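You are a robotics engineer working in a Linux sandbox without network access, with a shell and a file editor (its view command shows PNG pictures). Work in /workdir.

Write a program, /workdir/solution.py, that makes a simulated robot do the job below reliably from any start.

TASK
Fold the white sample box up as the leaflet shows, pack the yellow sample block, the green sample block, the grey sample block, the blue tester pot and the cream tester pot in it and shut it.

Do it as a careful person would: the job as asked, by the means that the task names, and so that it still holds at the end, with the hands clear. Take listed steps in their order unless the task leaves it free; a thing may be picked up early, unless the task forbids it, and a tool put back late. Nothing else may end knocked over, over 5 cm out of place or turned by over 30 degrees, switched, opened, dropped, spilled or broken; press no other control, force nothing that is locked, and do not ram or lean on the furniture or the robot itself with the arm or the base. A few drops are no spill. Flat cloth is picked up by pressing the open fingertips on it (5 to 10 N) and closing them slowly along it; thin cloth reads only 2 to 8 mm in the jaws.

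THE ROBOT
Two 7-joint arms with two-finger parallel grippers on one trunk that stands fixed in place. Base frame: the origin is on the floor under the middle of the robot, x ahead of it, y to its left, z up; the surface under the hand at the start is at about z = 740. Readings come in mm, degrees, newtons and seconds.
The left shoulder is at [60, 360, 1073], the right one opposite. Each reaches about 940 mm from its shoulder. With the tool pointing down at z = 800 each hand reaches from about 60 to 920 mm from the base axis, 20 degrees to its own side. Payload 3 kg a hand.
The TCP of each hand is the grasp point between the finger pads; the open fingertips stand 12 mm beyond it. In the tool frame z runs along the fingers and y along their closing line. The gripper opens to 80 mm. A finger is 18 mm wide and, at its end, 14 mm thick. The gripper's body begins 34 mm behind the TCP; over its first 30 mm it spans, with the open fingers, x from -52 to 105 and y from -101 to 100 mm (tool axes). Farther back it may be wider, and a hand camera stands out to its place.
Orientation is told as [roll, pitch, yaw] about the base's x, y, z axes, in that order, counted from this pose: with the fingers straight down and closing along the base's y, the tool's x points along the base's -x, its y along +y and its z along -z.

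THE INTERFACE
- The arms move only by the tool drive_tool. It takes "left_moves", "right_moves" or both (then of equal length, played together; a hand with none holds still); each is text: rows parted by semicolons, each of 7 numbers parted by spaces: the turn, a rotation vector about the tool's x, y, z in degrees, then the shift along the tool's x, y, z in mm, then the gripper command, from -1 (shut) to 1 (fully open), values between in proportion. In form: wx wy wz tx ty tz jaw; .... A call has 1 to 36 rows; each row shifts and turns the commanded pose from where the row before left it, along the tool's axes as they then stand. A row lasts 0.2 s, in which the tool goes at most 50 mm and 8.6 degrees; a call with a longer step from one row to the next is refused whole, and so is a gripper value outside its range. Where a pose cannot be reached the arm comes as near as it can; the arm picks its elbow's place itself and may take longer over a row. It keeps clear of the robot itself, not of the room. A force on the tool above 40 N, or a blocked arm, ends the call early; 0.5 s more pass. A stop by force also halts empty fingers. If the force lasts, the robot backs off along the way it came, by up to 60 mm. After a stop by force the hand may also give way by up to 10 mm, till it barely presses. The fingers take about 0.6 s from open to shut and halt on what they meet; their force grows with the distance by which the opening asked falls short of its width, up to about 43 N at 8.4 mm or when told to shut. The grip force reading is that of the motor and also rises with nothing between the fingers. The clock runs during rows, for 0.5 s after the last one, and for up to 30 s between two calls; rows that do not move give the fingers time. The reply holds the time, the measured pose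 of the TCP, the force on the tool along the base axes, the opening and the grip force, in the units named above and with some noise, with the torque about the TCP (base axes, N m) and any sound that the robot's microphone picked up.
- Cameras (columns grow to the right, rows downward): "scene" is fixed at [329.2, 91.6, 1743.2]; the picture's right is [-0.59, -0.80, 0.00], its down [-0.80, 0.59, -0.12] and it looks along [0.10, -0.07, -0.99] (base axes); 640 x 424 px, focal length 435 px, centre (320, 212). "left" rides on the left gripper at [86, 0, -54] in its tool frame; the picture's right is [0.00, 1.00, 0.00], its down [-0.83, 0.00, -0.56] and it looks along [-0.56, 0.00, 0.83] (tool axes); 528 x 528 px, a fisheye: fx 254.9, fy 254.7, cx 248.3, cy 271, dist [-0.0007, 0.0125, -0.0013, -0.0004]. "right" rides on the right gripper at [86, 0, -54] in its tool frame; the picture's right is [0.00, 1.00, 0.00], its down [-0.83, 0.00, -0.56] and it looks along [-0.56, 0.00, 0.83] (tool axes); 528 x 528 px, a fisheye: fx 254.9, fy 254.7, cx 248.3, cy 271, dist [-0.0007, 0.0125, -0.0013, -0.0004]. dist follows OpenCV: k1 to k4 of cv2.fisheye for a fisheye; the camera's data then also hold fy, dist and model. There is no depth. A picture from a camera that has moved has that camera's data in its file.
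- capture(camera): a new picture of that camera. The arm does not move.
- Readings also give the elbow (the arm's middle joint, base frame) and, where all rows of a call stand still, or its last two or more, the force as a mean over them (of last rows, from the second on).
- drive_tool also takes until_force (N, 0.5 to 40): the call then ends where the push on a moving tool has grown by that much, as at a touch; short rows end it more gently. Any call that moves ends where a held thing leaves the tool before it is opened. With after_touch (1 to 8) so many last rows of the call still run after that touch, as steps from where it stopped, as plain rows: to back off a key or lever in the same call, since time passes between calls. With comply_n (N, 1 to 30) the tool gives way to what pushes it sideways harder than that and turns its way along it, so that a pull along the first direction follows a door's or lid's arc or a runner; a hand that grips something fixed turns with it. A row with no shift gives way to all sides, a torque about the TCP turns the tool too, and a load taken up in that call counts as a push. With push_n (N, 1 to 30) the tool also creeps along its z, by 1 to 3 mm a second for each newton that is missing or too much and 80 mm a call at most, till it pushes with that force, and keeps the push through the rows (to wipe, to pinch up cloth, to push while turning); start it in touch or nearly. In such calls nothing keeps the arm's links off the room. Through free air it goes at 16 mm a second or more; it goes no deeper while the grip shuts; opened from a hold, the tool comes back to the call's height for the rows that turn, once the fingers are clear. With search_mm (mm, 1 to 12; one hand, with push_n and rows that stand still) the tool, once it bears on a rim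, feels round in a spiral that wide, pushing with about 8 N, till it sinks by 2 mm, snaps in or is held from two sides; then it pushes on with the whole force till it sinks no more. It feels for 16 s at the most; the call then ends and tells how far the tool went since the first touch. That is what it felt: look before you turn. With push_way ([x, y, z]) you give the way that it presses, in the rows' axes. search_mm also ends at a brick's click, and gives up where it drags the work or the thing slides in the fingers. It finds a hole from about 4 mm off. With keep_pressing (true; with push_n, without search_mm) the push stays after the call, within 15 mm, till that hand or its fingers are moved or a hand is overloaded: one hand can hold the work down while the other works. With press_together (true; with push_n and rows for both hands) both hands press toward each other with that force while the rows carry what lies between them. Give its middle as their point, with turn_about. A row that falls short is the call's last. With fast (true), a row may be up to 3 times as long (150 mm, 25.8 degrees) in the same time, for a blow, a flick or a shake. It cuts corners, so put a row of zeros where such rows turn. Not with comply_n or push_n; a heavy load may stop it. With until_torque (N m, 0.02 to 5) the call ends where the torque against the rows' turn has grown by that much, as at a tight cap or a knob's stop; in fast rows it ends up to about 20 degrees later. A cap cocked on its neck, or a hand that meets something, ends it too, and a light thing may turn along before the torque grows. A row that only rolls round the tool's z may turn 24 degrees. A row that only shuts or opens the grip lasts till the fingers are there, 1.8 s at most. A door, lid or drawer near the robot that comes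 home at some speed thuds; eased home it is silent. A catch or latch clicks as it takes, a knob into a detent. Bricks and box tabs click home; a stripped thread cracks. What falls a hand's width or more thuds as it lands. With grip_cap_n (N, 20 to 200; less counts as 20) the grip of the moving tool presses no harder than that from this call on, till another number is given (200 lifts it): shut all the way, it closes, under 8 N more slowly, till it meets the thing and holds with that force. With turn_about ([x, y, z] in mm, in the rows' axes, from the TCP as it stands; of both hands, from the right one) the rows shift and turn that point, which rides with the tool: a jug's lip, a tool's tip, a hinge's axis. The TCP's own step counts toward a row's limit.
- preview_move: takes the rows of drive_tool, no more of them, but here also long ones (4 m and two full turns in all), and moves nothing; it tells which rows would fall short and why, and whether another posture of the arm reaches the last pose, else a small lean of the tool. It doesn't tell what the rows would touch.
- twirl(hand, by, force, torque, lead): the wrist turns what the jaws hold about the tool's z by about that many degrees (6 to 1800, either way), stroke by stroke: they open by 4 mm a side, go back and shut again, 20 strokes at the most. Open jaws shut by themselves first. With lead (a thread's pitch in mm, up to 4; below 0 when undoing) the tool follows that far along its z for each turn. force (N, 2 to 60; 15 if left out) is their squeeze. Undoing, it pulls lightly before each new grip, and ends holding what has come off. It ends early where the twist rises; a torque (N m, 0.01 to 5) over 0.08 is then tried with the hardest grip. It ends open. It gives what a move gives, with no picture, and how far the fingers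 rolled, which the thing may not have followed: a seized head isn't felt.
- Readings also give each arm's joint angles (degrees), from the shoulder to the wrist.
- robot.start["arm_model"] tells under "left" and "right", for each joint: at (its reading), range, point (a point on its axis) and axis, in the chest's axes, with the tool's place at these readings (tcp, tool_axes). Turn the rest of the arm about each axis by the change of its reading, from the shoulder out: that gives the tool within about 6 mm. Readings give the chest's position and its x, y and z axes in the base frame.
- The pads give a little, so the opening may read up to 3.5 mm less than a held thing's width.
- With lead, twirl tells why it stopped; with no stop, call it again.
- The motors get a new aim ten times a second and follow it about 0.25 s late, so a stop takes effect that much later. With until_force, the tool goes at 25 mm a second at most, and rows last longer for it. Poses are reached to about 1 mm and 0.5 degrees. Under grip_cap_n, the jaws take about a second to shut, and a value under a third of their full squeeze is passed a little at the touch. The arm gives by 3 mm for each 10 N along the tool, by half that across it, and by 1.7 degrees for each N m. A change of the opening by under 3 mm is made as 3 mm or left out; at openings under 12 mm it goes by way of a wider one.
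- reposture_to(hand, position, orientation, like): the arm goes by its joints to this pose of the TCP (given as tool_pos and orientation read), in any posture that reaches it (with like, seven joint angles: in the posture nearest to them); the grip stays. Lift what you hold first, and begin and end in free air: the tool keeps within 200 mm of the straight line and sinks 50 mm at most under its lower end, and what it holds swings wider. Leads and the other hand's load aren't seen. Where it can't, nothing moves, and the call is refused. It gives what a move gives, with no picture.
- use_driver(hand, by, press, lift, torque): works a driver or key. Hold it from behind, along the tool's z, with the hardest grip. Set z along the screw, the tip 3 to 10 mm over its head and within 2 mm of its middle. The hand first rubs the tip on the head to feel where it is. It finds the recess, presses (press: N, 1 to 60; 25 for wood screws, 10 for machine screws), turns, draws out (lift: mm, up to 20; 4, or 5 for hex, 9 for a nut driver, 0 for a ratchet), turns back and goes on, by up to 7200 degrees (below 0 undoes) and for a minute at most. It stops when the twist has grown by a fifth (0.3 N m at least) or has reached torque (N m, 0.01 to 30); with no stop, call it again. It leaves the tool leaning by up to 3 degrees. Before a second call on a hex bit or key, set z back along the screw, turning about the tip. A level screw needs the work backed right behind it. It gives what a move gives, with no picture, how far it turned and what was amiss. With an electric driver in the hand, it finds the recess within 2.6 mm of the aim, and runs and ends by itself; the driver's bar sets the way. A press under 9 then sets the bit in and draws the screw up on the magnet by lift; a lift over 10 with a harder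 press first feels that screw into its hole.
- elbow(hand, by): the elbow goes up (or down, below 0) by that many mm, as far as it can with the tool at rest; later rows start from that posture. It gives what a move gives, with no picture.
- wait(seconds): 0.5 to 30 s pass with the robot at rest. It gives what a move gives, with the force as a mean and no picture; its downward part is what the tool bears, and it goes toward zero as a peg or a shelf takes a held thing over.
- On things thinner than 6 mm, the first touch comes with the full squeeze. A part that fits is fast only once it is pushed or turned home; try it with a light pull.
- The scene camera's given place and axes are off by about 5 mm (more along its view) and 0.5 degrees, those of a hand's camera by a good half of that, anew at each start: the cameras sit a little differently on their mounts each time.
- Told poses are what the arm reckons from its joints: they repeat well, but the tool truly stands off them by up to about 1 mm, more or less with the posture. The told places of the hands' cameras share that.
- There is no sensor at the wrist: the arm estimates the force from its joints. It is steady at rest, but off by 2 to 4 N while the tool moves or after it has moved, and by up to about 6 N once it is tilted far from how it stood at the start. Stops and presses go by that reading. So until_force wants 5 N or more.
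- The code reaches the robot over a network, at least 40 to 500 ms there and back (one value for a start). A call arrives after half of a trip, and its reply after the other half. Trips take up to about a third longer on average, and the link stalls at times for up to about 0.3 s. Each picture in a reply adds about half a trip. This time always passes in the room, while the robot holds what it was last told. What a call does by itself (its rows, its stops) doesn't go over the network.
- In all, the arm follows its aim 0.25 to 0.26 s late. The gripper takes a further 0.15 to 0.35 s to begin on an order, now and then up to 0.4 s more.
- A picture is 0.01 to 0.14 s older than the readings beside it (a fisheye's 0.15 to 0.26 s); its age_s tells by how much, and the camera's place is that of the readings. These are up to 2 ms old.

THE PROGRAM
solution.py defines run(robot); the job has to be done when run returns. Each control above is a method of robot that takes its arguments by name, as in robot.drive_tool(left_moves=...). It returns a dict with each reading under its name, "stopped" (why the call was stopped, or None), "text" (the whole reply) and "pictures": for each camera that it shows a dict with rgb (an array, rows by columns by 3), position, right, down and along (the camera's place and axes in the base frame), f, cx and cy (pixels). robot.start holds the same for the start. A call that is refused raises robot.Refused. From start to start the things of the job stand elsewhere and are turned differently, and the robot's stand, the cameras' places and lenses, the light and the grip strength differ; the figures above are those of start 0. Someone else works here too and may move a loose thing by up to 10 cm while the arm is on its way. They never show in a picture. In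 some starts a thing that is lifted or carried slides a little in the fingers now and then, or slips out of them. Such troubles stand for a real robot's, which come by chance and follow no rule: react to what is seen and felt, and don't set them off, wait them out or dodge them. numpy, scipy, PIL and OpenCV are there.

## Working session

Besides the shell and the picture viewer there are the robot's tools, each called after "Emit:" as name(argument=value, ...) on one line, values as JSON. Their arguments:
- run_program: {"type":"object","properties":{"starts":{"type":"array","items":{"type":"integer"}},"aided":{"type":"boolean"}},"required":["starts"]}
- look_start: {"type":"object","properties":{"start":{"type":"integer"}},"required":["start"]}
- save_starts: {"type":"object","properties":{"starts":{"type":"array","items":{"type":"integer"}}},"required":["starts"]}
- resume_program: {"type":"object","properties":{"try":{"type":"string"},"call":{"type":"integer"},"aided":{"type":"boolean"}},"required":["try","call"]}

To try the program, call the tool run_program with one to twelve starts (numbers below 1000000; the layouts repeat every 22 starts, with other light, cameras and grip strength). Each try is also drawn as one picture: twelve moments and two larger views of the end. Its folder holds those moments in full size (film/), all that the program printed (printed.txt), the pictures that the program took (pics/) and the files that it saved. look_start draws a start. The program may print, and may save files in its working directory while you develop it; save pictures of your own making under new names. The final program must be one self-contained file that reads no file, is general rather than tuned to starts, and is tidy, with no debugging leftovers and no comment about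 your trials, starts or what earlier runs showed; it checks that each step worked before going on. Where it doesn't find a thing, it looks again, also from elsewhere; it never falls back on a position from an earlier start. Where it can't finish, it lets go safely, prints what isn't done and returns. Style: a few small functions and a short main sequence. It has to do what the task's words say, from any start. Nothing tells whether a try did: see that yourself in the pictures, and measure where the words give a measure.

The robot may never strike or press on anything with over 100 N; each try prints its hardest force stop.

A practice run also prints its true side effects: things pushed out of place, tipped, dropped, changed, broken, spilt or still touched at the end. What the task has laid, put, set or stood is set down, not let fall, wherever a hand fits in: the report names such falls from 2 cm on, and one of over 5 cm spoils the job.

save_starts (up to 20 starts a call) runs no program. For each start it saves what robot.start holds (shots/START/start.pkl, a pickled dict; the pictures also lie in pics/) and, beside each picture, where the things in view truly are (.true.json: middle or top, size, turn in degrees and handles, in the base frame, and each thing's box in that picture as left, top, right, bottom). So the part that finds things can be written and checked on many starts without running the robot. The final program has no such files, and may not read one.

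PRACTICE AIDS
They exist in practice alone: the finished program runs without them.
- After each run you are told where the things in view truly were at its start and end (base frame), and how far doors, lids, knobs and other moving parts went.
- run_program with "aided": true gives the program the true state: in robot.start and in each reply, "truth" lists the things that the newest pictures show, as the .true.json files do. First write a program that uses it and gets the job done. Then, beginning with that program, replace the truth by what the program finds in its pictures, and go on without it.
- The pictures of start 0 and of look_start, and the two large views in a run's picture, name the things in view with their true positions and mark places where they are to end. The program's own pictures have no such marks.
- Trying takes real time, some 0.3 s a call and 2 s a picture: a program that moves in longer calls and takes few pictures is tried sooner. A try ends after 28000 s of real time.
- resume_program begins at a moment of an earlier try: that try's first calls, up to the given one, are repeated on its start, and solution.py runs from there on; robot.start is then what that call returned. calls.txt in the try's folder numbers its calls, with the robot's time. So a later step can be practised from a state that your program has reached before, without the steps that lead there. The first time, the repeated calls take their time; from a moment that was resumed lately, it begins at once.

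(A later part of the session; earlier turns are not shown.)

```bash
cd /workdir && cat src/a_base.py src/d_bench.py
```

```text
"""Fold the sample box, pack the five samples in it and shut it.

The box frame has its origin under the middle of the base and y toward the lid. The hand on
the side of the front wall is called front, the hand on the side of the lid is called back.
"""
import re
from contextlib import suppress
from itertools import product

import cv2
import numpy as np
from scipy.ndimage import map_coordinates
from scipy.optimize import minimize
from scipy.spatial.distance import cdist
from scipy.spatial.transform import Rotation

X, Y, Z = np.eye(3)
DOWN = np.diag([-1.0, 1.0, -1.0])
TABLE = 740.0
TIP = 12.0


class Trouble(Exception):
    """A step did not come out as it should."""


# ---------------------------------------------------------------- geometry

def rot(axis, degrees):
    return Rotation.from_rotvec(np.multiply.outer(np.radians(degrees), axis)).as_matrix()


def cs(degrees):
    return np.cos(np.radians(degrees)), np.sin(np.radians(degrees))


def wrap(degrees, period=360):
    return (degrees + period / 2) % period - period / 2


def grid(*ranges):
    axes = [np.arange(low, high + step / 2, step) for low, high, step in ranges]
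    return np.stack(np.meshgrid(*axes), -1).reshape(-1, len(axes))


def stance(yaw, lean=0, tilt=0):
    """A turn of the hand from straight down: about z, then x (lean), then y (tilt)."""
    return rot(Y, tilt) @ rot(X, lean) @ rot(Z, yaw)


def above(pose, by):
    return pose[0] + by * Z, pose[1]


def backed(pose, by):
    """A pose drawn back along the fingers till it is higher by so much."""
    return pose[0] + by * pose[1][:, 2] / pose[1][2, 2], pose[1]


def subdivided(poses, step, turn_step):
    """The poses after the first, with more put in between so that no step is longer than these."""
    fine = []
    for (p0, R0), (p, R) in zip(poses, poses[1:]):
        turn = Rotation.from_matrix(R0.T @ R).as_rotvec(degrees=True)
        n = int(np.ceil(max(1, np.linalg.norm(p - p0) / step, np.linalg.norm(turn) / turn_step)))
        fine += [(p0 + (p - p0) * k / n, R0 @ rot(turn, k / n)) for k in range(1, n + 1)]
    return fine


class Frame:
    """A frame on the table top; side = -1 mirrors its y, so that one recipe serves both hands."""

    def __init__(self, x, y, yaw, side=1):
        self.x, self.y, self.yaw, self.side = x, y, yaw, side
        self.flip = np.diag([1.0, side, 1.0])
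        self.axes = rot(Z, yaw) @ self.flip
        self.origin, self.numbers = np.array([x, y, TABLE]), np.array([x, y, yaw + 90 - 90 * side])

    def __call__(self, *point):
        return self.origin + self.axes @ np.array(point, float)

    def local(self, points):
        return (points - self.origin) @ self.axes

    def pose(self, point, turn, tool=(0, 0, TIP)):
        """The pose of the TCP that brings a point of the tool to a point of this frame."""
        R = self.axes @ turn @ DOWN @ self.flip
        return self(*point) - R @ self.flip @ np.array(tool, float), R

    def toward(self, other, share):
        return Frame(*(self.origin + share * (other.origin - self.origin))[:2], self.yaw + share * (other.yaw - self.yaw), self.side)


# ---------------------------------------------------------------- the bench

class Item:
    """A sample on the table; tilt is the lean of the fingers that are to grasp it."""

    def __init__(self, name, x, y, yaw, tilt=0):
        self.name, self.frame, self.block, self.tilt = name, Frame(x, y, yaw), 'block' in name, tilt

    def off(self, points):
        """The least distance of points from the sample's outline, below zero inside it."""
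        half, radius = ((20, 27.5), 0) if self.block else ((0, 0), 21)
        beyond = np.abs(self.frame.local(points)[:, :2]) - half
        return (np.linalg.norm(np.maximum(beyond, 0), axis=1) + np.minimum(beyond.max(1), 0)).min() - radius

    def rim(self, margin=0):
        shape = BLOCK if self.block else POT
        return np.column_stack([shape[:, :2] + margin * shape[:, 3:5], shape[:, 2]]) @ self.frame.axes.T + self.frame.origin

    def width(self, turn):
        return 42 if not self.block else 55 if abs(wrap(turn, 180)) < 45 else 40

    def grasp(self, turn):
        return self.frame.pose((0, 0, 8), stance(turn) @ rot(Y, self.tilt))


def fit_item(views, name, spots, finest):
    """Find a sample by its colour; the grey one, which hardly differs from the table, by its label and its edges."""
    block, grey = 'block' in name, 'grey' in name
    poses = np.array([(x, y, yaw) for x, y, _ in spots for yaw in range(0, 360 if block else 1, 20)])
    shape = LABEL if grey else BLOCK if block else POT
    pose, score, view = max(((*fit([view], COLOURS[name], shape, poses, 6, finest), view) for view in views), key=lambda found: found[1])
    if grey:
        poses = np.array([pose, [*Frame(*pose)(0, -32, 0)[:2], pose[2] + 180]])
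        pose, _ = fit([view], DARK, BLOCK * [1, 1, 1, 1, 1, 0], poses, 2, finest, np.abs)
    return Item(name, *pose) if score > .55 else None


class Bench:
    """The two arms and what their cameras have found."""

    def __init__(self, robot):
        self.robot, self.clicks, self.attempt = robot, 0, 0
        self.leaflet, self.end, self.box, self.tipped, self.upright = None, 330, None, False, False
        self.items, self.packed, self.blocked = {}, {}, []
        self.arms = [Arm(self, 'left'), Arm(self, 'right')]

    def off_fixtures(self, points):
        """The distance from the leaflet, from the door past one end of the bench and from the things at its other end."""
        x, y, _ = np.moveaxis(points, -1, 0)
        if not self.leaflet:
            return np.minimum(points[..., 2] - TABLE - 265, np.hypot(np.maximum(0, 390 - y), np.maximum(0, np.abs(x - 290) - 50)))
        u, v, z = np.moveaxis(self.leaflet.local(points), -1, 0)
        way = np.sign(self.leaflet.yaw)
        before, along_bench = way * (x - self.leaflet.x) + 160, 860 - self.end + way * y
        door = np.hypot(np.maximum(0, self.end + 50 - way * y - .6 * np.minimum(0, before + 60)), np.maximum(0, before))
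        leaflet = np.max([np.abs(u) - 210, .44 * z - .9 * v, z - 265, v - 195], axis=0)
        scrap_tray = np.max([along_bench, np.abs(before - 320) - 62, z - 30], axis=0)
        barrel = np.maximum(np.hypot(np.maximum(0, np.abs(before - 58) - 20), along_bench - 27) - 48, z - 155)
        return np.min([leaflet, door, scrap_tray, barrel, np.maximum(along_bench + 80, z - np.clip(265 + v, 140, 265))], axis=0)

    def off_box(self, points):
        """The least distance of points from those parts of the box that may stand up."""
        x, y, z = self.box.local(points).T
        parts = ([(-83, 83, 45), (75, 275, 185)] if self.upright else [(-83, 115, 150), (115, 310, 40)] if self.tipped else
                 [(-83, 83, 48)] if self.clicks else [(-140, 135, 45)])
        return min(np.max([np.abs(x) - 83, first - y, y - last, z - top], axis=0).min() for first, last, top in parts)

    def others(self, item):
        return [other for other in self.items.values() if other.name != item.name]

    def room(self, item, turn):
        """How far the hand that grasps an item keeps from the leaflet, the box and the other items."""
        p, R = item.grasp(turn)
        half = item.width(turn) / 2 + 6
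        body = p + HAND @ R.T
        fingers = p + grid((-9, 9, 9), (-half - 14, half + 14, (half + 14) / 8), (0, 0, 1)) @ R.T
        return min(self.off_fixtures(body).min(), self.off_box(np.vstack([body, fingers])) + 5,
                   *(other.off(fingers) + 3 for other in self.others(item)))

    def rest(self):
        """Bring the hands home: the higher one first, unless the other arm is in its way."""
        with suppress(Trouble, self.robot.Refused):
            max(self.arms, key=lambda arm: arm.pose[0][2]).rest()
        for arm in self.arms:
            arm.let_go()
        for arm in sorted(self.arms, key=lambda arm: arm.side * arm.pose[0][1]):
            arm.rest()

    @property
    def home(self):
        """The point between the resting hands; from behind the leaflet it lies farther out and away from the door."""
        return np.array([690, min(0, self.end - 492), 1130] if self.leaflet and self.leaflet.yaw > 0 else [600, 0, 1130])

    def survey(self):
        self.rest()
        self.views = [arm.look() for arm in self.arms]

    def tour(self, arm):
        """Views from over the middle of the work, with the hand turned three ways."""
        self.rest()
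        middle, views = self.box(0, 60, 320) if self.box else (600, 0, TABLE + 380), []
        y = self.home[1] + 50 * arm.side
        middle = np.clip(middle, (520, y - 80, 0), (640, y + 80, 2000))
        for yaw in (0, -80, -160):
            arm.go((middle, stance(yaw * arm.side) @ DOWN))
            views.append(arm.look())
        arm.rest()
        return views

    def search(self, name, look):
        """What look finds in the survey's views, or else in views from other places."""
        found = look(self.views)
        for arm in self.arms:
            found = found or look(self.tour(arm))
        if not found:
            raise Trouble(f'the {name} is not to be seen')
        return found

    def find_leaflet(self, finest):
        def look(views):
            pose, score = fit(views, WHITE, LEAFLET, poses, 12, finest)
            return score > .3 and Frame(*pose)

        poses = np.vstack([grid((620, 880, 12), (-200, 200, 12), (-104, -76, 3.5)), grid((380, 560, 12), (-200, 250, 12), (76, 104, 3.5))])
        self.leaflet = self.search('leaflet', look)

    def find_blank(self):
        def look(views):
            pose, score = fit(views, WHITE, BLANK, poses[self.leaflet.local(poses)[:, 1] < -130], 16, 6)
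            return score > .35 and Frame(*pose[:2], wrap(pose[2], 180), 1 if abs(wrap(pose[2])) < 90 else -1)

        poses = grid((300, 820, 16), (-300, 300, 16), (0, 355, 5))
        self.box = self.search('blank', look)

    def find_end(self):
        """How far to the side the bench ends; past that end, the floor shows redder than the top."""
        way, ends = np.sign(self.leaflet.yaw), np.arange(300, 560, 4)
        view = self.views[int(way < 0)]
        poses = np.array([(self.leaflet.x + 150 * way, way * end, 90 - 90 * way) for end in ends])
        steps = view.steps(BENCH_TOP, outline([(200, 0, 0), (-200, 0, 0)]), poses, 5)
        self.end = ends[np.nansum(steps, 1).argmax()]

    def fit_box(self, views, shape, far, step):
        """The best place for an outline of the box near the place where it was, and its score."""
        box = self.box
        poses = grid((-far, far, step), (-far, far, step), (-far / 4, far / 4, step / 2)) + box.numbers
        (x, y, yaw), score = fit(views, CARD, shape * [box.side, 1, 1, box.side, 1, 1], poses, step, 2.6)
        return Frame(x, y, wrap(yaw, 180), box.side), score

    def find_box(self, shape):
        """Find the box by the outline that it should have, or else by another, which also tells whether it stands on its base."""
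        def look(views):
            found = []
            for points in (shape, BENT_FLAP, TRAY) if self.clicks else (shape, LID):
                found += [(*self.fit_box(views, points, *extent), points) for extent in ((8, 2), (120, 8))]
                box, score, points = max(found, key=lambda found: found[1])
                if score > (.65 if self.clicks else .42):
                    break
            return score > .4 and (box, points)

        self.survey()
        self.box, self.shape = self.search('box', look)
        self.upright = self.shape is TRAY
        return self.box

    def confirm(self, arm):
        """Make sure that the box has not been moved since it was found; gives the views, that of the arm first."""
        views = [arm.look(), arm.other.look()]
        here, anywhere = (max(self.fit_box([view], self.shape, *extent)[1] for view in views) for extent in ((4, 2), (104, 8)))
        if anywhere > max(.4 if len(self.shape) > 60 else .75, here + .1) + .05 * self.attempt:
            raise Trouble('the box has been moved')
        return views

    def check_gone(self, panel, rest):
        """Make sure that an outline is no longer where it was, seen from the rest of the box."""
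        self.find_box(rest)
        if self.shape is rest and self.fit_box(self.views, panel, 4, 2)[1] > .4:
            raise Trouble('the card did not fold')

    def find_items(self):
        spots = grid((-602, 602, 7), (-400, 110, 7), (0, 0, 1)) @ self.leaflet.axes.T + self.leaflet.origin
        spots = spots[(self.off_fixtures(spots) > 15) & (np.abs(spots[:, 1] * np.sign(self.leaflet.yaw) + 445 - self.end) < 445)]
        for name in [name for name in COLOURS if name not in self.packed]:
            self.items[name] = self.search(name, lambda views: fit_item(views, name, spots, 3) or self.items.get(name))
            u, v, _ = self.box.local(self.items[name].frame.origin)
            if self.upright and max(abs(u), abs(v)) < 75:
                self.packed[name] = Item(name, u, v, self.box.side * (self.items.pop(name).frame.yaw - self.box.yaw)), 0

    def parking(self, item, zone):
        """Spots for a sample, best first: well off a zone, and along the leaflet, or away from the door where the leaflet leaves little room."""
        rear = self.leaflet.yaw > 0
        local = grid((-600, 600, 12), (-290, 70 if rear else -50, 12), (0, 0, 1))
        spots = local @ self.leaflet.axes.T + self.leaflet.origin
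        clear = cdist(spots[:, :2], zone[:, :2]).min(1)
        cost = np.linalg.norm(spots - item.frame.origin, axis=1) + np.abs(local[:, 1] + 50) + 2 * rear * spots[:, 1] - 4 * np.minimum(clear, 70)
        low, high = (self.end - 860, self.end - 80) if rear else (-295, 295)
        free = (low < spots[:, 1]) & (spots[:, 1] < high) & (clear > 28) & (self.off_fixtures(spots) > 40)
        return spots[free][np.argsort(cost[free])]

    def pose(self, *place):
        return self.box.pose(*place)

    def berth(self, shape, gap, y, room):
        """Where the box is to lie: square to the leaflet, near a gap and a y, and where room tells that the hands fit."""
        here, way, tried = self.box, np.sign(self.leaflet.yaw), []
        yaw, y = wrap(self.leaflet.yaw + 90, 180), y * here.side + .6 * self.home[1]
        foot = self.leaflet.x - np.tan(np.radians(yaw)) * (y - self.leaflet.y)
        gap = gap if way > 0 else np.clip(foot - 470, 260, 330 if self.upright else 260)
        for offset in sorted(grid((-60, 60, 20), (-200, 200, 40), (0, 0, 1)), key=np.linalg.norm):
            self.box = Frame(*Frame(foot + way * gap, y, yaw)(*offset)[:2], yaw, here.side)
            clear = self.off_fixtures(footprint(self.box, shape)).min()
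            tried.append((min(clear, room()) if clear > 10 else -np.inf, self.box))
            if tried[-1][0] > FAIR + 3 * max(0, self.attempt - 1):
                break
        self.box, (best, place) = here, max(tried, key=lambda found: found[0])
        if best < -2 * self.attempt:
            raise Trouble('there is no place where the hands have room')
< truncated lines 311-329 >
...y and grasp it, in a posture that suits the way that it is to go."""
    arm.approach(80, item.grasp(turn), *way)
    (near, far), spots = bench.confirm(arm), item.frame.origin + grid((-126, 126, 7), (-126, 126, 7), (0, 0, 1))
    seen = fit_item([near], item.name, spots, 1.5) or fit_item([far], item.name, spots, 3)
    if not seen:
        del bench.items[item.name]
        raise Trouble(f'the {item.name} is not where it was')
    yaw = item.frame.yaw + wrap(seen.frame.yaw - item.frame.yaw, 180) * item.block
    seen = bench.items[item.name] = Item(item.name, seen.frame.x, seen.frame.y, yaw, item.tilt)
    if bench.room(seen, turn) < 2 or arm.plan(seen.grasp(turn))[1] < 0:
        raise Trouble(f'there is no room to grasp the {item.name}')
    arm.move(above(seen.grasp(turn), 60), above(seen.grasp(turn), 24), jaw=item.width(turn) + 14)
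    if arm.move(seen.grasp(turn), step=4, until_force=8):
        raise Trouble(f'the fingers came down on the {item.name}')
    arm.grip(0, grip_cap_n=20)
    if not -5 < arm.width - item.width(turn) < 12:
        raise Trouble(f'the {item.name} was not grasped')


def put(arm, way):
    """Carry what the hand holds along a way and set it down; tells whether it found room there, and else puts it back."""
    width, start = float(arm.width), arm.aim
    for route in (way, [above(way[-1], 60), *way[-2::-1], start]):
        arm.move((arm.aim[0] * [1, 1, 0] + route[0][0] * Z, arm.aim[1]), *route[1:-1], above(route[-1], 45), step=25)
        if arm.width < width - 12:
            raise Trouble('a sample slipped out of the fingers')
        arm.move(route[-1], step=4, until_force=8)
        if arm.pose[0][2] < route[-1][0][2] + 13:
            break
    arm.grip(width + 7)
    arm.move(above(arm.aim, 60), step=10)
    return route is way


def grasps(bench, item, turns):
    """The ways (room, arm, turn) to grasp an item, the roomiest first."""
    ways = []
    for turn in turns:
        room = bench.room(item, turn)
        for arm in bench.arms if room > 4 else ():
            near = arm.side * item.frame.y / 100
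            ways.append((min(room, arm.plan(item.grasp(turn))[1], 20) + near - abs(wrap(turn, 90)) * item.block, arm, turn))
    return sorted((way for way in ways if way[0] > -20), key=lambda way: -way[0])


def lowest_way(bench, start, goal):
    """The way to carry a sample from one grasp to another, no higher than the box and the leaflet make needful."""
    load = np.vstack([HAND, grid((-30, 30, 30), (-30, 30, 30), (20, 20, 1))])
    for height in (45, 70, 130, 200):
        way = [above(start, height), above(goal, height), goal]
        points = np.vstack([p + load @ R.T for p, R in subdivided(way[:2], 25, 20)])
        if min(bench.off_box(points), bench.off_fixtures(points).min() - 5) > 5:
            break
    return way


def shift(bench, found, zone, wanted=lambda item: True):
    """Set an item down at the best spot outside a zone and a finger's room away from the others; tells whether there was one."""
    zone = np.vstack([zone, *(other.rim(16 - 3 * bench.attempt) for other in bench.others(found))])
    turns = [turn for turn in range(0, 360, 15) if abs(wrap(turn, 90)) < 20]
    ways = [(score - abs(item.tilt), arm, turn, item) for item in (Item(found.name, *found.frame.numbers, tilt) for tilt in (0, -10, 10))
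            for score, arm, turn in grasps(bench, item, turns)]
    ways = sorted(ways, key=lambda way: -way[0])[:16]
    for ceiling, (_, arm, turn, item) in product((100, 300), ways[bench.attempt:] + ways[:bench.attempt]):
        start, square, spots = item.grasp(turn), turn - wrap(turn, 90) * item.block, bench.parking(item, zone)
        least = min(10, arm.room_for([start]) - 2)
        while len(spots) and least > 2:
            options = [Item(item.name, *spots[0, :2], bench.leaflet.yaw + yaw - square, item.tilt) for yaw in (90, 0, 180, 270)]
            options = [moved for moved in options if moved.off(zone) > 8 and bench.room(moved, square) > 10]
            for moved in sorted(options, key=lambda moved: abs(wrap(moved.frame.yaw + square - item.frame.yaw - turn)) // 60):
                way, parked = lowest_way(bench, start, moved.grasp(square)), Item(item.name, *moved.frame.numbers)
                if way[0][0][2] < TABLE + ceiling and arm.plan(way[-1])[1] > FAIR and arm.room_for([start, *way]) > least:
                    if not wanted(parked):
                        break
                    take(bench, arm, item, turn, way)
                    if not put(arm, way):
                        raise Trouble('the spot is not free')
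                    bench.items[item.name] = parked
                    return True
            spots = spots[np.linalg.norm(spots - spots[0], axis=1) > (40 if options else 0)]
    return False


def shift_any(bench, items, zone):
    """Shift one of the items, or a neighbour that hinders the fingers; or else bring one within reach of both hands."""
    def both_reach(item):
        poses = [item.grasp(turn) for turn in range(0, 360, 90) if bench.room(item, turn) > 10]
        return all(any(arm.room_for([pose]) > 12 for pose in poses) for arm in bench.arms)

    close = [other for item in items for other in bench.others(item) if other not in items and item.off(other.rim()) < 18]
    return (any(shift(bench, item, zone) for item in items + close)
            or any(shift(bench, item, footprint(bench.box, bench.shape), both_reach) for item in items if not both_reach(item)))


def footprint(box, shape, front=-83):
    """Points all over the table area that the box covers."""
    middle = grid((-81, 81, 27), (min(front, *shape[:, 1]), 296, 16), (0, 0, 1))
    return np.vstack([middle, shape[:, :3] * [1, 1, 0]]) @ box.axes.T + box.origin


SLOTS = [('block', -48, -14, 0), ('block', 0, -14, 0), ('block', 48, -14, 0), ('pot', -29, 41, 90), ('pot', 31, 45, 62)]
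SPARE = np.vstack([grid((-18, 18, 6), (-42, 42, 6), (90, 90, 1)), grid((-48, 48, 6), (-14, 16, 6), (0, 0, 1))])


def next_slot(bench, kind):
    """A slot for a block or a pot, and its layer: the first of the plan that is free, else the roomiest place on the floor or on a packed sample."""
    def merit(slot, layer):
        item, contents = Item(*slot), [*bench.packed.values(), *bench.blocked]
        reach = item.width(0) / 2 + 18
        points = np.vstack([item.rim(), item.frame.origin + grid((-9, 9, 9), (-reach, reach, reach / 5), (0, 0, 1)) @ item.frame.axes.T])
        gap = min([10] + [other.off(points) for other, level in contents if level == layer])
        miss = min([99] + [np.linalg.norm(other.frame.origin - item.frame.origin) for other, level in bench.packed.values() if not level])
        return gap - layer * (4 + miss / 2)

    planned = [slot for slot in SLOTS if slot[0] == kind and merit(slot, 0) > 3.5]
    slots = [(kind, *place) for place in [*(slot[1:] for slot in SLOTS), *SPARE]]
    return (planned[0], 0) if planned else max(product(slots, (0, 1)), key=lambda found: merit(*found))


def in_slot(bench, slot, layer=0):
    """The poses of a hand that sets a sample into a slot; near the lid, its camera has to point away from it."""
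    _, u, v, yaw = slot
    return [bench.pose((u, v, 11 + 19 * layer), stance(yaw - half_turn)) for half_turn in (0, 180)[:1 + (v < 25)]]


def packing_ways(bench, item, goals, least):
    """Some ways (score, arm, turn, poses) to carry an item to a goal, low and round the open lid or else over it."""
    box, ways = bench.box, []
    x, y, _ = box.local(item.frame.origin)
    corners = [(x, y), (200 * np.sign(x), y), (200 * np.sign(x), -30)] if y > -30 or abs(x) > 200 else [(x, y)]
    for (score, arm, turn), goal in product(grasps(bench, item, range(0, 360, 180 if item.block else 30)), goals):
        start = item.grasp(turn)
        for route, height in ((corners, 82), ([(x, y)], 200)) if len(ways) < 6 and arm.plan(goal)[1] > least else ():
            way = [(box(*corner, height), start[1]) for corner in route + [(0, -30)]]
            way += [(way[-1][0], goal[1]), (box(0, -30, 82), goal[1]), above(goal, TABLE + 82 - goal[0][2]), goal]
            room = arm.room_for([start, *way])
            if room > least:
                ways.append((score + min(room, 20) + 3 * np.trace(start[1].T @ goal[1]) - height / 5, arm, turn, way))
                break
    return ways


def pack(bench, count, handed_over=False):
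    """With so many samples in the box, put in the next; where no hand can, set it down within better reach first."""
    def room():
        reach = max(bench.front.room_for([goal]) for goal in in_slot(bench, SLOTS[count]))
        return min(reach, bench.front.room_for(righting(bench, 0)))

    box = prepare(bench, TRAY, 250, -120, room)
    if len(bench.packed) > count:
        return
    waiting = [bench.items[name] for name in COLOURS if name in bench.items]
    item = waiting[max(0, bench.attempt - 2) % len(waiting)]
    slot, layer = next_slot(bench, item.name.split()[-1])
    goals, least = in_slot(bench, slot, layer), 8 - 2 * bench.attempt
    ways = sorted(packing_ways(bench, item, goals, least), key=lambda way: -way[0])
    if not ways:
        zone = footprint(box, TRAY)
        if handed_over or not (shift(bench, item, zone, lambda parked: packing_ways(bench, parked, goals, least + 5))
                               or shift_any(bench, [item], zone)):
            raise Trouble(f'the {item.name} cannot be carried to the box')
        return pack(bench, count, True)
    _, arm, turn, way = ways[bench.attempt % len(ways)]
    take(bench, arm, item, turn, way)
    if not put(arm, way):
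        bench.blocked.append((Item(*slot), layer))
        raise Trouble('the slot is not free')
    del bench.items[item.name]
    if np.linalg.norm(bench.find_box(TRAY).origin - box.origin) > 12:
        raise Trouble('the box has been moved')
    bench.packed[item.name] = Item(*slot), layer


# ---------------------------------------------------------------- moving the box

def low_corner(turn):
    return 9 * np.sign(round(turn[2, 0], 3))


class Hold:
    """A hand that presses the card down at a point, leaving room for the way that the other hand is to go."""

    def __init__(self, arm, point, turn, way=tuple, target=None):
        self.arm, self.place, self.way, self.target = arm, (point, turn, (low_corner(turn), 0, TIP)), way, target

    def spots(self):
        return [box.pose(*self.place) for box in (self.arm.bench.box, self.target) if box]

    def room(self):
        return self.arm.room_for(self.spots(), self.way())

    def press(self, jaw, force=26):
        arm, bench, spots = self.arm, self.arm.bench, self.spots()
        arm.approach(jaw, *spots, then=self.way())
        bench.confirm(arm)
        radius = self.place[0][1] - 72.5
        if bench.upright and radius > 0:
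            swing = [radius * (np.array([0, *cs(angle)]) - Y) @ bench.box.axes.T for angle in range(55, 5, -6)]
            arm.move(*[(spots[0][0] + offset, spots[0][1]) for offset in swing], step=6)
        arm.move(above(spots[0], 7))
        self.offset = bench.box.origin - arm.pose[0]
        if not arm.touch(above(spots[0], -6)):
            raise Trouble('there is no card to hold down')
        arm.press(force)

    def follow(self):
        """Shift the frame of the box by as much as the holding hand has given way."""
        self.arm.settle()
        bench = self.arm.bench
        bench.box = Frame(*(self.arm.pose[0] + self.offset)[:2], bench.box.yaw, bench.box.side)


def along(pose, box, target):
    """The poses of a hand that rides with the box to a new place."""
    frames = [box.toward(target, share) for share in np.linspace(0, 1, 7)[1:]]
    return [(frame(*box.local(pose[0])), frame.axes @ box.axes.T @ pose[1]) for frame in frames]


def slide(bench, target):
    """Slide the box with the fingertips on its lid, which slip a little; where the arms lack room, go half the way."""
    box = bench.box
    options = [(Hold(arm, (0, 150, 2), stance(yaw), target=box.toward(target, 1.08 * share)), share)
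               for share in (1, .5) for arm, yaw in ((bench.back, -90), (bench.front, 90))]
    hold, share = max(options, key=lambda option: min(option[0].room(), 20) + 16 * option[1])
    hold.press(60 if bench.tipped else 80, 16)
    hold.arm.move(*along(hold.arm.aim, box, hold.target), step=5, push_n=16)
    bench.box = box.toward(target, share)


def at_wall(bench, tipped, z=30):
    """The pose that pinches a side wall of the tray, which is tipped about its back crease."""
    return bench.pose([0, 81.5, 1.5] + rot(X, -tipped) @ [-81.5, -121.5, z - 1.5], stance(90, -tipped))


def righting(bench, tipped):
    return [at_wall(bench, tipped, 70)] + [at_wall(bench, angle) for angle in range(tipped, -1, -10)]


def carry_tray(bench, target, tipped=0):
    """Take the tray by a side wall, set it on its base and slide it to a place."""
    arm, way = bench.front, righting(bench, tipped)
    arm.approach(40, *way, *along(way[-1], bench.box, target))
    arm.move(*way[:2], step=20)
    arm.pinch()
    arm.move(*[at_wall(bench, angle) for angle in range(tipped, -1, -2)])
    arm.move(*along(arm.aim, bench.box, target), step=10)
    arm.grip(30)
    bench.box = target


def prepare(bench, shape, gap, y, room, fingers=()):
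    """Look at the bench, clear the samples out of the way and bring the box to its berth, or near it where that will do."""
    def swept(target, front=-83):
        return np.vstack([footprint(box.toward(target, share), shape, front) for share in np.linspace(0, 1, 9)]
                         + [target(*spot, 0) + grid((-16, 16, 16), (-16, 16, 16), (0, 0, 1)) for spot in fingers])

    def in_the_way(target):
        """A tipped tray passes over the samples, and one that cannot be shifted may be grazed."""
        zone = swept(target, 35 if bench.tipped and not bench.upright else -83)
        return {name for name, item in bench.items.items() if item.off(zone) < (-3 if name in stuck else 3)}

    def fits():
        return -np.inf if stuck & in_the_way(bench.box) else room()

    target, moves, stuck = None, 0, set()
    for _ in range(16):
        box = bench.find_box(shape)
        bench.find_items()
        target = target or bench.berth(shape, gap, y, fits)
        far, turn = np.linalg.norm(target.origin - box.origin), abs(target.yaw - box.yaw)
        if far < 5 and turn < 2 or far < 40 and turn < 6 and fits() > FAIR - 5 * moves:
            target = box
        names = in_the_way(target)
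        if names:
            items = sorted(map(bench.items.get, names), key=lambda item: -bench.leaflet.local(item.frame.origin)[1])
            if not shift_any(bench, items, swept(target)):
                target, stuck = None, stuck | names
        elif target is box:
            return box
        else:
            (carry_tray if bench.upright else slide)(bench, target)
            moves += 1
    raise Trouble('the box does not come to lie clear')
```

```bash
cd /workdir && cat src/e_fold.py
```

```text
# ---------------------------------------------------------------- folding

class Panel:
    """A panel of the blank and the finger edge that folds it, in the upright plane across its crease."""

    def __init__(self, bench, crease, out, width, turn, wedge=0, edge=None):
        self.bench, self.width = bench, width
        self.crease, self.out = np.array([*crease, 0.0]), np.array([*out, 0.0])
        self.turn = rot(np.cross(Z, self.out), wedge) @ turn
        self.edge = np.array(edge or (low_corner(turn), -14 * np.sign(turn[:, 1] @ self.out), TIP))
        self.floor = 3 + abs((self.edge[0] - low_corner(turn)) * turn[2, 0])

    def at(self, u, z):
        return self.bench.pose(self.crease + self.out * u + Z * z, self.turn, self.edge)

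    def behind(self, angle, radius):
        c, s = cs(angle)
        return self.at(radius * c + 1.5 * s, 1.5 + radius * s - 1.5 * c)

    def read(self, arm):
        (p, R), box = arm.pose, self.bench.box
        d = box.local(p + R @ box.flip @ self.edge) - self.crease
        return d @ self.out, d[2]

    def sweep(self, peak):
        """The outermost poses of a fold."""
        return [self.at(self.width + 8, 3), self.behind(peak, self.width - 9), self.at(15, self.width + 15)]

    def lifting(self, low, end):
        L = self.width
        return [self.at(L + 8, self.floor)] + [self.at((L - 4) * cs(a)[0], max(self.floor, (L - 3) * cs(a)[1] - low - a / 18)) for a in range(10, end + 1, 7)]


def scoop(arm, panel, give, more):
    """Press on a flat panel's cut edge and lift it by friction, so that a finger can get under it."""
    L, give = panel.width, give + .5 * arm.bench.attempt
    arm.move(panel.at(L + 7, 60))
    arm.grip(0, grip_cap_n=200)
    arm.move(panel.at(L + 7, 5))
    arm.move(panel.at(L + 7, -2), step=2)
    floor, aim = panel.read(arm)[1] - 1, L + 1.5 - give
    for _ in range(4):
        arm.move(panel.at(aim, floor), step=3)
        edge = panel.read(arm)[0]
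        load = edge - aim
        if edge < L - 9:
            return arm.move(panel.at(L + 8, 3), step=10)
        if -.3 < load - give < 1:
            break
        aim -= 1.1 * (give - load)

    def arc(angle):
        c, s = cs(angle)
        press = load + more * np.interp(angle, (0, 10, 22, 40), (0, 1, 1, -1))
        return panel.at(edge - L + (L - press) * c, floor + (L - press + press * c) * s)

    c, s = cs(45)
    arm.move(*map(arc, np.r_[np.arange(0, 20, 85 / L), np.arange(20, 47, 170 / L)]))
    arm.move(panel.at((L + 6) * c, (L + 6) * s), panel.at(L + 8, (L + 6) * s), step=10)


def overbend(arm, panel, peak, dwell):
    """Push a lifted panel past upright and hold it there, since the card springs back."""
    L = panel.width
    way = panel.lifting(6, 80) + [panel.behind(a, L - 9) for a in [*range(90, peak, 8), peak]]
    arm.move(way[0], step=10)
    arm.move(*way[1:], step=8)
    arm.settle(dwell)
    arm.move(*[panel.behind(a, L - 9) for a in range(peak, 70, -20)], panel.at(15, L + 15), step=15)


def stands(arm, panel):
    """Feel with a pinch whether a panel stands upright."""
    over, astride = (arm.bench.pose(panel.crease + 3 * panel.out + (panel.width + z) * Z, panel.turn) for z in (18, -12))
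    arm.move(over)
    arm.grip(44)
    arm.move(astride, step=10)
    with suppress(Trouble):
        arm.grip(0, grip_cap_n=20)
    found = arm.has_card()
    arm.grip(26)
    arm.move(over)
    return found


def fold_up(hold, lying, lifted, preload, peak, dwell):
    """Fold a flat panel upright with the free hand."""
    arm = hold.arm.other
    hold.follow()
    arm.approach(0, *hold.way())
    if not (arm.bench.attempt and stands(arm, lifted)):
        scoop(arm, lying, *preload)
        hold.follow()
        overbend(arm, lifted, peak, dwell)
        if not stands(arm, lifted):
            raise Trouble('the card did not fold')


def half(shape, s):
    return shape[shape[:, 0] * s > 0]


def fold_side(bench, s):
    """Either hand may hold while the other folds, whichever leaves room."""
    def recipe(holder, k):
        lying, lifted = (Panel(bench, (81.5 * s, -28 * k), (s, 0), 47, stance(90 * k, 15 * k), wedge) for wedge in (-3, 0))
        hold = Hold(holder, (-31 * s, 59 * k, 3), stance(-90 * k, -5 * k), lambda: [lying.at(54, 0), *lifted.sweep(153)])
        return min(hold.room(), 30) - 5 * (k < 0), hold, lying, lifted

    def best():
        return max(recipe(bench.back, 1), recipe(bench.front, -1), key=lambda found: found[0])

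    shape = np.vstack([LID, FRONT, SIDES if s < 0 else half(SIDES, s)])
    prepare(bench, shape, 200 - 45 * s, -25, lambda: best()[0], [(150 * s, -28), (150 * s, 28)])
    _, hold, lying, lifted = best()
    hold.press(57 - 7 * s)
    fold_up(hold, lying, lifted, (5.5, 2.5), 153, 28)


def fold_ear(bench, sx, sy):
    """Pinch an ear and turn it about its crease."""
    arm, holder = (bench.front, bench.back)[::-sy]

    def pose(angle, yaw, up=41):
        swing = rot(Y, 8 * sx) @ rot(Z, sx * sy * angle)
        return bench.pose([81.5 * sx, 78.3 * sy, 1.5] + swing @ [0, 38 * sy - 2, up], swing @ stance(yaw), (0, 0, 0))

    def way(yaw):
        return [pose(angle, yaw) for angle in (0, 49, 98, 146, 85)]

    def best_yaw():
        return max((90, -90), key=lambda yaw: arm.plan(*way(yaw))[1])

    hold = Hold(holder, (0, 30 - 180 * sy, 3), stance(90 * sy, 10 * sy), lambda: way(best_yaw()))
    prepare(bench, np.vstack([LID, FRONT]), 185, -5, hold.room)
    hold.press(80)
    hold.follow()
    yaw = best_yaw()
    arm.approach(50, *way(yaw))
    arm.move(pose(0, yaw), step=20)
    arm.pinch()
    arm.move(*[pose(angle, yaw) for angle in np.linspace(0, 146, 20)[1:]])
    arm.settle(10)
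    if not arm.has_card():
        raise Trouble('the ear slipped out of the fingers')
    arm.move(*[pose(angle, yaw) for angle in np.linspace(146, 85, 9)[1:]])
    arm.grip(25)
    arm.move(pose(85, yaw, 75))


def roll_front(bench):
    """With the sides drawn upright by their back ears, roll the front panels over and come down astride the double wall."""
    arm, turn = bench.front, stance(180)

    def finger(angle, back):
        (c, s), (c2, s2) = cs(angle), cs(2 * angle)
        return bench.pose((50, -81.5 + 6.6 * s + 33 * s2 - 1.5 * c2 - back, 48.8 + 6.6 * c + 33 * c2 + 1.5 * s2), turn)

    lying, wall = Panel(bench, (50, -112.5), (0, -1), 70, stance(180, 0, 6), -2), Panel(bench, (50, -81.5), (0, -1), 101, turn)
    hold = Hold(bench.back, (0, 90, 48), stance(-90, -3), lambda: [lying.at(77, 0), finger(35, 14), finger(72, 15)])
    prepare(bench, np.vstack([LID, FRONT]), 185, -5, hold.room, [(50, -205)])
    hold.press(78, 20)
    with suppress(Trouble):
        bench.back.press(20, 67)
    bench.back.press(24)
    arm.approach(0, *hold.way())
    scoop(arm, lying, 5, 2)
    for low, end in ((10, 66), (15, 87)):
        arm.move(wall.at(109, 60), wall.at(109, 6), step=20)
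        arm.move(wall.at(108, 3), wall.at(105, 1.3), wall.at(97, 1.3), *wall.lifting(low, end)[2:], step=8)
    arm.move(*[finger(angle, 14) for angle in range(20, 40, 5)], step=8)
    for jaw in (16, 32, 50):
        arm.move(*[finger(35, 14 + jaw / 2)] * 3, jaw=jaw)
    for angle, jaw in ((42, 50), (48, 52), (54, 51), (60, 41), (66, 35), (72, 30)):
        with suppress(Trouble):
            arm.move(*[finger(angle, jaw / 2)] * 3, jaw=jaw)
    with suppress(Trouble):
        arm.move(bench.pose((50, -68.4, 12.5), turn), step=4)


def press_tabs(bench):
    """Press the wall top with the palm till the tabs click; in turn the fingers are loose and just guide the inner wall."""
    arm = bench.front

    def palm(z):
        return bench.pose((50, -78.2, z), stance(180))

    def press(jaw):
        with suppress(Trouble):
            arm.grip(jaw)
            arm.move(palm(6), *[palm(-3)] * 3, step=2)
            arm.move(palm(7))

    with suppress(Trouble):
        arm.move(*[palm(14.5)] * 4, jaw=0, grip_cap_n=200)
    for guide in (8.6, 8, 7, 8.6, 0) * 2 if arm.width > 6 else ():
        press(14)
        if bench.clicks:
            with suppress(Trouble):
                arm.move(*[palm(2)] * 7, push_n=25)
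            return arm.rise(22)
        press(guide)


def fold_front(bench):
    if not bench.clicks:
        roll_front(bench)
        bench.back.rise(72)
        press_tabs(bench)
        bench.front.grip(30)
    if not bench.clicks:
        raise Trouble('the tabs did not click home')


def raise_back(bench):
    """Fold the back crease by tipping the tray over while the lid is held flat."""
    arm = bench.front

    def finger(angle, press):
        return bench.pose([0, 81.5, 1.5] + rot(X, -angle) @ [0, press - 164.5, 12], stance(90, 10), (-9, 0, TIP))

    hold = Hold(bench.back, (0, 254, 2), stance(-90, -20), lambda: [finger(0, -15), finger(45, 2), finger(92, 2), finger(56, -25)])
    prepare(bench, LID, 190, -170, hold.room, [(0, -100)])
    hold.press(80, 22)
    arm.approach(0, *hold.way())
    arm.move(above(finger(0, -15), 20), finger(0, -8))
    arm.move(finger(0, 4), step=3)
    bench.tipped = True
    arm.move(*[finger(angle, 4 if angle < 30 else 2) for angle in np.linspace(0, 92, 36)[1:]])
    arm.settle(28)
    arm.move(*[finger(angle, 1) for angle in range(92, 55, -3)], finger(56, -25))
    bench.check_gone(TRAY, LID)


def fold_flap(bench):
    """Bend the flap only a little: its spring against the front wall is what keeps the lid shut."""
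    lying = Panel(bench, (0, 281.3), (0, 1), 39, stance(0, 0, 8), -3)
    lifted = Panel(bench, (0, 281.3), (0, 1), 39, stance(-90, -8), edge=(-9, 0, TIP))
    hold = Hold(bench.front, (0, 147, 2), stance(90), lambda: [lying.at(46, 0), *lifted.sweep(96)])
    prepare(bench, LID, 190, -170, hold.room, [(0, 343)])
    hold.press(80, 28)
    hold.follow()
    bench.back.approach(0, *hold.way())
    scoop(bench.back, lying, 4.5, 1.5)
    hold.follow()
    overbend(bench.back, lifted, 96, .5)
    bench.check_gone(FLAP, WINGS)


def fold_wing(bench, s):
    lying, lifted = (Panel(bench, (77 * s, 255), (s, 0), 38, stance(-90, -15), wedge) for wedge in (-3, 0))
    hold = Hold(bench.front, (-10 * s, 147, 2), stance(90), lambda: [lying.at(45, 0), *lifted.sweep(160)])
    prepare(bench, WINGS if s < 0 else half(WINGS, s), 195 - 40 * s, -170, hold.room, [(137 * s, 244)])
    hold.press(70, 28)
    fold_up(hold, lying, lifted, (5, 1.5), 160, 15)


def set_upright(bench):
    box = prepare(bench, BENT_FLAP, 195, -170, lambda: bench.front.room_for(righting(bench, 40)), grid((-66, 66, 33), (-68, 32, 25)))
    if not bench.upright:
        carry_tray(bench, box, 40)
        bench.find_box(TRAY)
    if not bench.upright:
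        raise Trouble('the box still lies on its lid')


def shut(bench):
    """Swing the lid over, steer its flap in behind the front wall and press it level."""
    front, back = bench.front, bench.back

    def lid(angle):
        c, s = cs(angle)
        hinge, radius, up = (1.5, 195 + angle / 12, 22) if angle <= 70 else (1.5, 179, 0)
        if angle > 90:
            hinge, radius = 48.3, np.interp(angle, (94, 118), (132, 92))
        return bench.pose((0, 81.5 + radius * c + 1.5 * s, hinge + radius * s - 1.5 * c), stance(-90, -20), (-9, 0, TIP - up))

    def flap(angle, radius=38, back=0):
        (c, s), (c2, s2) = cs(22), cs(angle)
        return bench.pose((0, 81.5 - 153 * c - radius * c2 - back, 48.3 + 153 * s - radius * s2), stance(90, 24), (-9, 0, TIP - 8))

    def way():
        return [bench.pose((0, 340, 190), stance(-90, -20)), *map(lid, range(26, 183, 26))]

    hold = Hold(front, (0, -80, 51), stance(90, 28), way)
    prepare(bench, TRAY, 190, -120, hold.room)
    hold.press(70, 10)
    back.go(*way())
    back.move(lid(26), jaw=0)
    back.move(*map(lid, range(30, 132, 4)), step=15)
    front.rise(68)
    front.move(flap(0, 90), jaw=60)
    back.move(*map(lid, [*range(134, 159, 4), 159]), step=15)
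    front.move(flap(26, 70), flap(26, 45), step=15)
    front.move(flap(26, 39), *map(flap, range(29, 88, 3)), step=3)
    for angle, way in ((161, 1), (163, 3), (165, 5), (167, 6.5), (169, 8)):
        back.move(lid(angle), step=1.5)
        front.move(flap(86, 38, way), step=3)
    front.move(flap(86, 38, 20), step=3)
    front.move(flap(0, 130))
    back.move(*map(lid, range(170, 183)))
    back.settle(20)
    back.move(above(back.aim, 25), step=2)
    bench.survey()
    inside = bench.box.origin + grid((-63, 63, 7), (-63, 63, 7), (0, 0, 1))
    if any(fit_item(bench.views, name, inside, 3) for name in ('yellow sample block', 'blue tester pot')):
        raise Trouble('the lid did not stay shut')


# ---------------------------------------------------------------- the job

def steps():
    """The job as (what is done, function, arguments), in the leaflet's order."""
    return [('find the blank', get_ready),
            *[('fold a side up', fold_side, s) for s in (-1, 1)],
            *[('fold an ear in', fold_ear, sx, sy) for sy in (-1, 1) for sx in (1, -1)],
            ('fold the front wall', fold_front),
            ('fold the back wall up', raise_back),
            ('fold the flap in', fold_flap),
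            *[('fold a wing in', fold_wing, s) for s in (-1, 1)],
            ('set the box on its base', set_upright),
            *[('pack a sample', pack, count) for count in range(len(COLOURS))],
            ('shut the lid', shut)]


def insist(bench, step, *arguments):
    """Do a step, and begin it again from a new look when it goes wrong."""
    for bench.attempt in (0, 1, 2, 3, 4, 1, 2, 3, 4):
        try:
            step(bench, *arguments)
            return True
        except (Trouble, bench.robot.Refused) as trouble:
            print('Trouble:', trouble)
    return False


def run(robot):
    bench, todo = Bench(robot), steps()
    while todo and insist(bench, *todo[0][1:]):
        todo.pop(0)
    insist(bench, Bench.rest)
    print('Not done: ' + ', '.join(step[0] for step in todo) if todo else 'The box is folded, packed and shut.')
```

```bash
cd /workdir && sed -n '/def berth/,/^def take/p' src/d_bench.py | tail -22; ./pq 97 1101 10 18 | cut -c1-260 | head -70
```

```text
                break
        self.box, (best, place) = here, max(tried, key=lambda found: found[0])
        if best < -2 * self.attempt:
            raise Trouble('there is no place where the hands have room')
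        return place


def get_ready(bench):
    """Find the leaflet and the blank, and learn from the blank how each camera sits."""
    bench.survey()
    bench.find_leaflet(8)
    bench.find_end()
    bench.find_blank()
    bench.back, bench.front = bench.arms[::bench.box.side]
    for arm, first in zip(bench.arms, bench.views):
        arm.mount = calibrate([first, *bench.tour(arm)], bench.box.numbers)
    bench.find_leaflet(4)


# ---------------------------------------------------------------- moving the samples

def take(bench, arm, item, turn, way):
== 10 fold a wing in t=1377 cpu=237
 731 box [647.5 170.9 -4. ] 120:0.73 (2.5 18.9 -0.0)
 750 box [683.3 171.2 -4.4] 120:0.73 (2.3 16.2 -0.4) lf=47 tilt=37
 769 box [703.6 170.3 -4.3] 120:0.72 (1.6 16.3 -0.3) bw=37
Trouble: the card did not fold
 815 box [704.9 171.1 -2.1] 120:0.72 (0.9 16.1 -0.1)
== 11 fold a wing in t=1607 cpu=264
 868 box [709.3 170.9 -2.1] 120:0.70 (2.3 16.9 -0.1) rlw=8
 took green left 54.2 green(0.3 -0.5 0.4)
 890 box [712.9 171.9 -3.1] 120:0.70 (5.9 17.9 -1.1) rlw=89
 909 box [633.5 167. -3.8] 120:0.33 120:0.34 120:0.63 (0.5 -0.0 0.2) tilt=0
== 12 set the box on its base t=1776 cpu=292
 956 box [634.8 161.5 -4. ] 120:0.73 (0.8 11.5 0.0) rlw=81 tilt=35
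 972 box [639.4 162.6 -4.1] 120:0.69 (1.4 -0.4 -0.1) rs=92 tilt=0
== 13 pack a sample t=1828 cpu=302
 976 box [639.5 164.8 -4.2] 120:0.69 (1.5 1.8 -0.2)
 992 box [702.6 116.2 -4.5] 120:0.76 (1.6 0.2 0.5) llw=89
 took yellow right 54.2 yellow(3.6 -0.5 -0.1)
 1014 box [702.6 116.1 -4.5] 120:0.75 (1.6 0.1 0.5) bw=35
 took yellow left 54.2 yellow(0.1 0.7 0.4)
 1036 box [702.5 116. -4.3] 120:0.75 (1.5 -0.0 0.7)
== 14 pack a sample t=1970 cpu=385
 1040 box [702.5 116.2 -4.4] 120:0.75 (1.5 0.2 0.6)
 took green left 54.2 green(0.3 0.5 0.8)
 1063 box [702.5 116. -4.3] 120:0.76 (1.5 -0.0 0.7)
== 15 pack a sample t=2019 cpu=392
 1067 box [702.5 115.8 -4.4] 120:0.75 (1.5 -0.2 0.6)
 took grey left 54.2 grey(0.7 1.0 0.5)
 1089 box [702.6 116. -4.4] 120:0.73 (1.6 -0.0 0.6)
== 16 pack a sample t=2060 cpu=399
 1093 box [702.8 115.8 -4.4] 120:0.73 (1.8 -0.2 0.6)
 took blue left 40.6 blue(1.3 -0.8 75.1)
 1116 box [702.6 115.8 -4.4] 120:0.73 (1.6 -0.2 0.6)
== 17 pack a sample t=2105 cpu=404
 1120 box [702.6 115.7 -4.4] 120:0.73 (1.6 -0.3 0.6)
 took cream left 40.6 cream(0.0 0.7 -14.0)
 1142 box [703.3 116.2 -4.4] 120:0.72 (1.3 0.2 0.6)
== 18 shut the lid t=2144 cpu=409
 1146 box [703.3 116.2 -4.3] 120:0.72 (1.3 0.2 0.7)
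 1162 box [644.3 119.8 -4. ] 120:0.70 (1.3 0.8 -0.0)
 !! 1178 ['shut:1279', 'g:1409'] stopped in row 7 (right hand): the force on the tool passed its limit [] [2, 29, 1, 114, 36, 43, -118] [0, 57, 46, 88, -32, 37, -36]
Trouble: the right arm was held up
 1189 box [652.5 161.7 -5.4] 120:0.50 120:0.30 120:0.50 (0.5 -0.3 -0.4) rlw=78 rs=90
 1207 box [643.4 117.6 -4.6] 120:0.55 120:0.07 120:0.55 (0.4 0.6 -0.6) l=19
 !! 1223 ['shut:1279', 'g:1409'] stopped in row 7 (right hand): the force on the tool passed its limit [] [1, 30, 3, 114, 34, 43, -118] [-1, 56, 46, 90, -31, 36, -36]
Trouble: the right arm was held up
 1234 box [650.9 155.2 -5.4] 120:0.50 120:0.29 120:0.50 (-0.1 1.2 -0.4)
 !! 1250 ['shut:1279', 'g:1409'] stopped in row 7 (right hand): the force on the tool passed its limit [] [-1, 31, 0, 111, 34, 46, -122] [3, 62, 48, 80, -37, 41, -32]
Trouble: the right arm was held up
 1261 box [659.6 193.5 -6.2] 120:0.50 120:0.28 120:0.50 (-0.4 -0.5 -0.2) lbe=87
 1279 box [642. 118.2 -5.4] 120:0.54 120:0.08 120:0.54 (1.0 0.2 -0.4)
 !! 1295 ['shut:1279', 'g:1409'] stopped in row 7 (right hand): the force on the tool passed its limit [] [0, 30, 4, 113, 33, 43, -118] [-1, 56, 46, 90, -31, 36, -35]
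Trouble: the right arm was held up
 1306 box [650.1 153.5 -6.1] 120:0.50 120:0.27 120:0.50 (0.1 0.5 -0.1)
 !! 1322 ['shut:1279', 'g:1409'] stopped in row 8 (right hand): the force on the tool passed its limit [] [1, 31, -2, 110, 34, 47, -122] [4, 62, 47, 80, -36, 40, -31]
Trouble: the right arm was held up
 1333 box [660. 189.8 -6.8] 120:0.49 120:0.28 120:0.49 (-1.0 -0.2 0.2) l=21
 1351 box [642.4 118. -5.1] 120:0.54 120:0.07 120:0.54 (0.4 1.0 -0.1)
 !! 1367 ['shut:1279', 'g:1409'] stopped in row 7 (right hand): the force on the tool passed its limit [] [1, 29, 2, 114, 35, 43, -119] [-2, 56, 46, 89, -32, 37, -35]
Trouble: the right arm was held up
 1378 box [650.5 153.8 -5.8] 120:0.49 120:0.27 120:0.49 (-0.5 -0.2 0.2)
 !! 1394 ['shut:1279', 'g:1409'] stopped in row 7 (right hand): the force on the tool passed its limit [] [0, 31, 0, 111, 34, 46, -122] [2, 61, 48, 81, -37, 40, -31]
Trouble: the right arm was held up
 1405 box [661. 204.8 -6.4] 120:0.52 120:0.28 120:0.52 (0.0 -0.2 0.6)
 1423 box [643.1 117.6 -4.8] 120:0.54 120:0.06 120:0.54 (1.1 -0.4 0.2)
 !! 1439 ['shut:1279', 'g:1409'] stopped in row 7 (right hand): the force on the tool passed its limit [] [-1, 30, 4, 114, 33, 43, -117] [0, 56, 45, 89, -30, 36, -36]
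Trouble: the right arm was held up
 1450 box [650.8 160.2 -5.7] 120:0.50 120:0.29 120:0.50 (-0.2 2.2 -0.7)
 1468 box [642.9 115.7 -4.9] 120:0.53 120:0.07 120:0.53 (0.9 0.7 0.1)
 !! 1484 ['shut:1279', 'g:1409'] stopped in row 7 (right hand): the force on the tool passed its limit [] [0, 30, 4, 114, 34, 43, -118] [-1, 56, 46, 90, -33, 36, -35]
```

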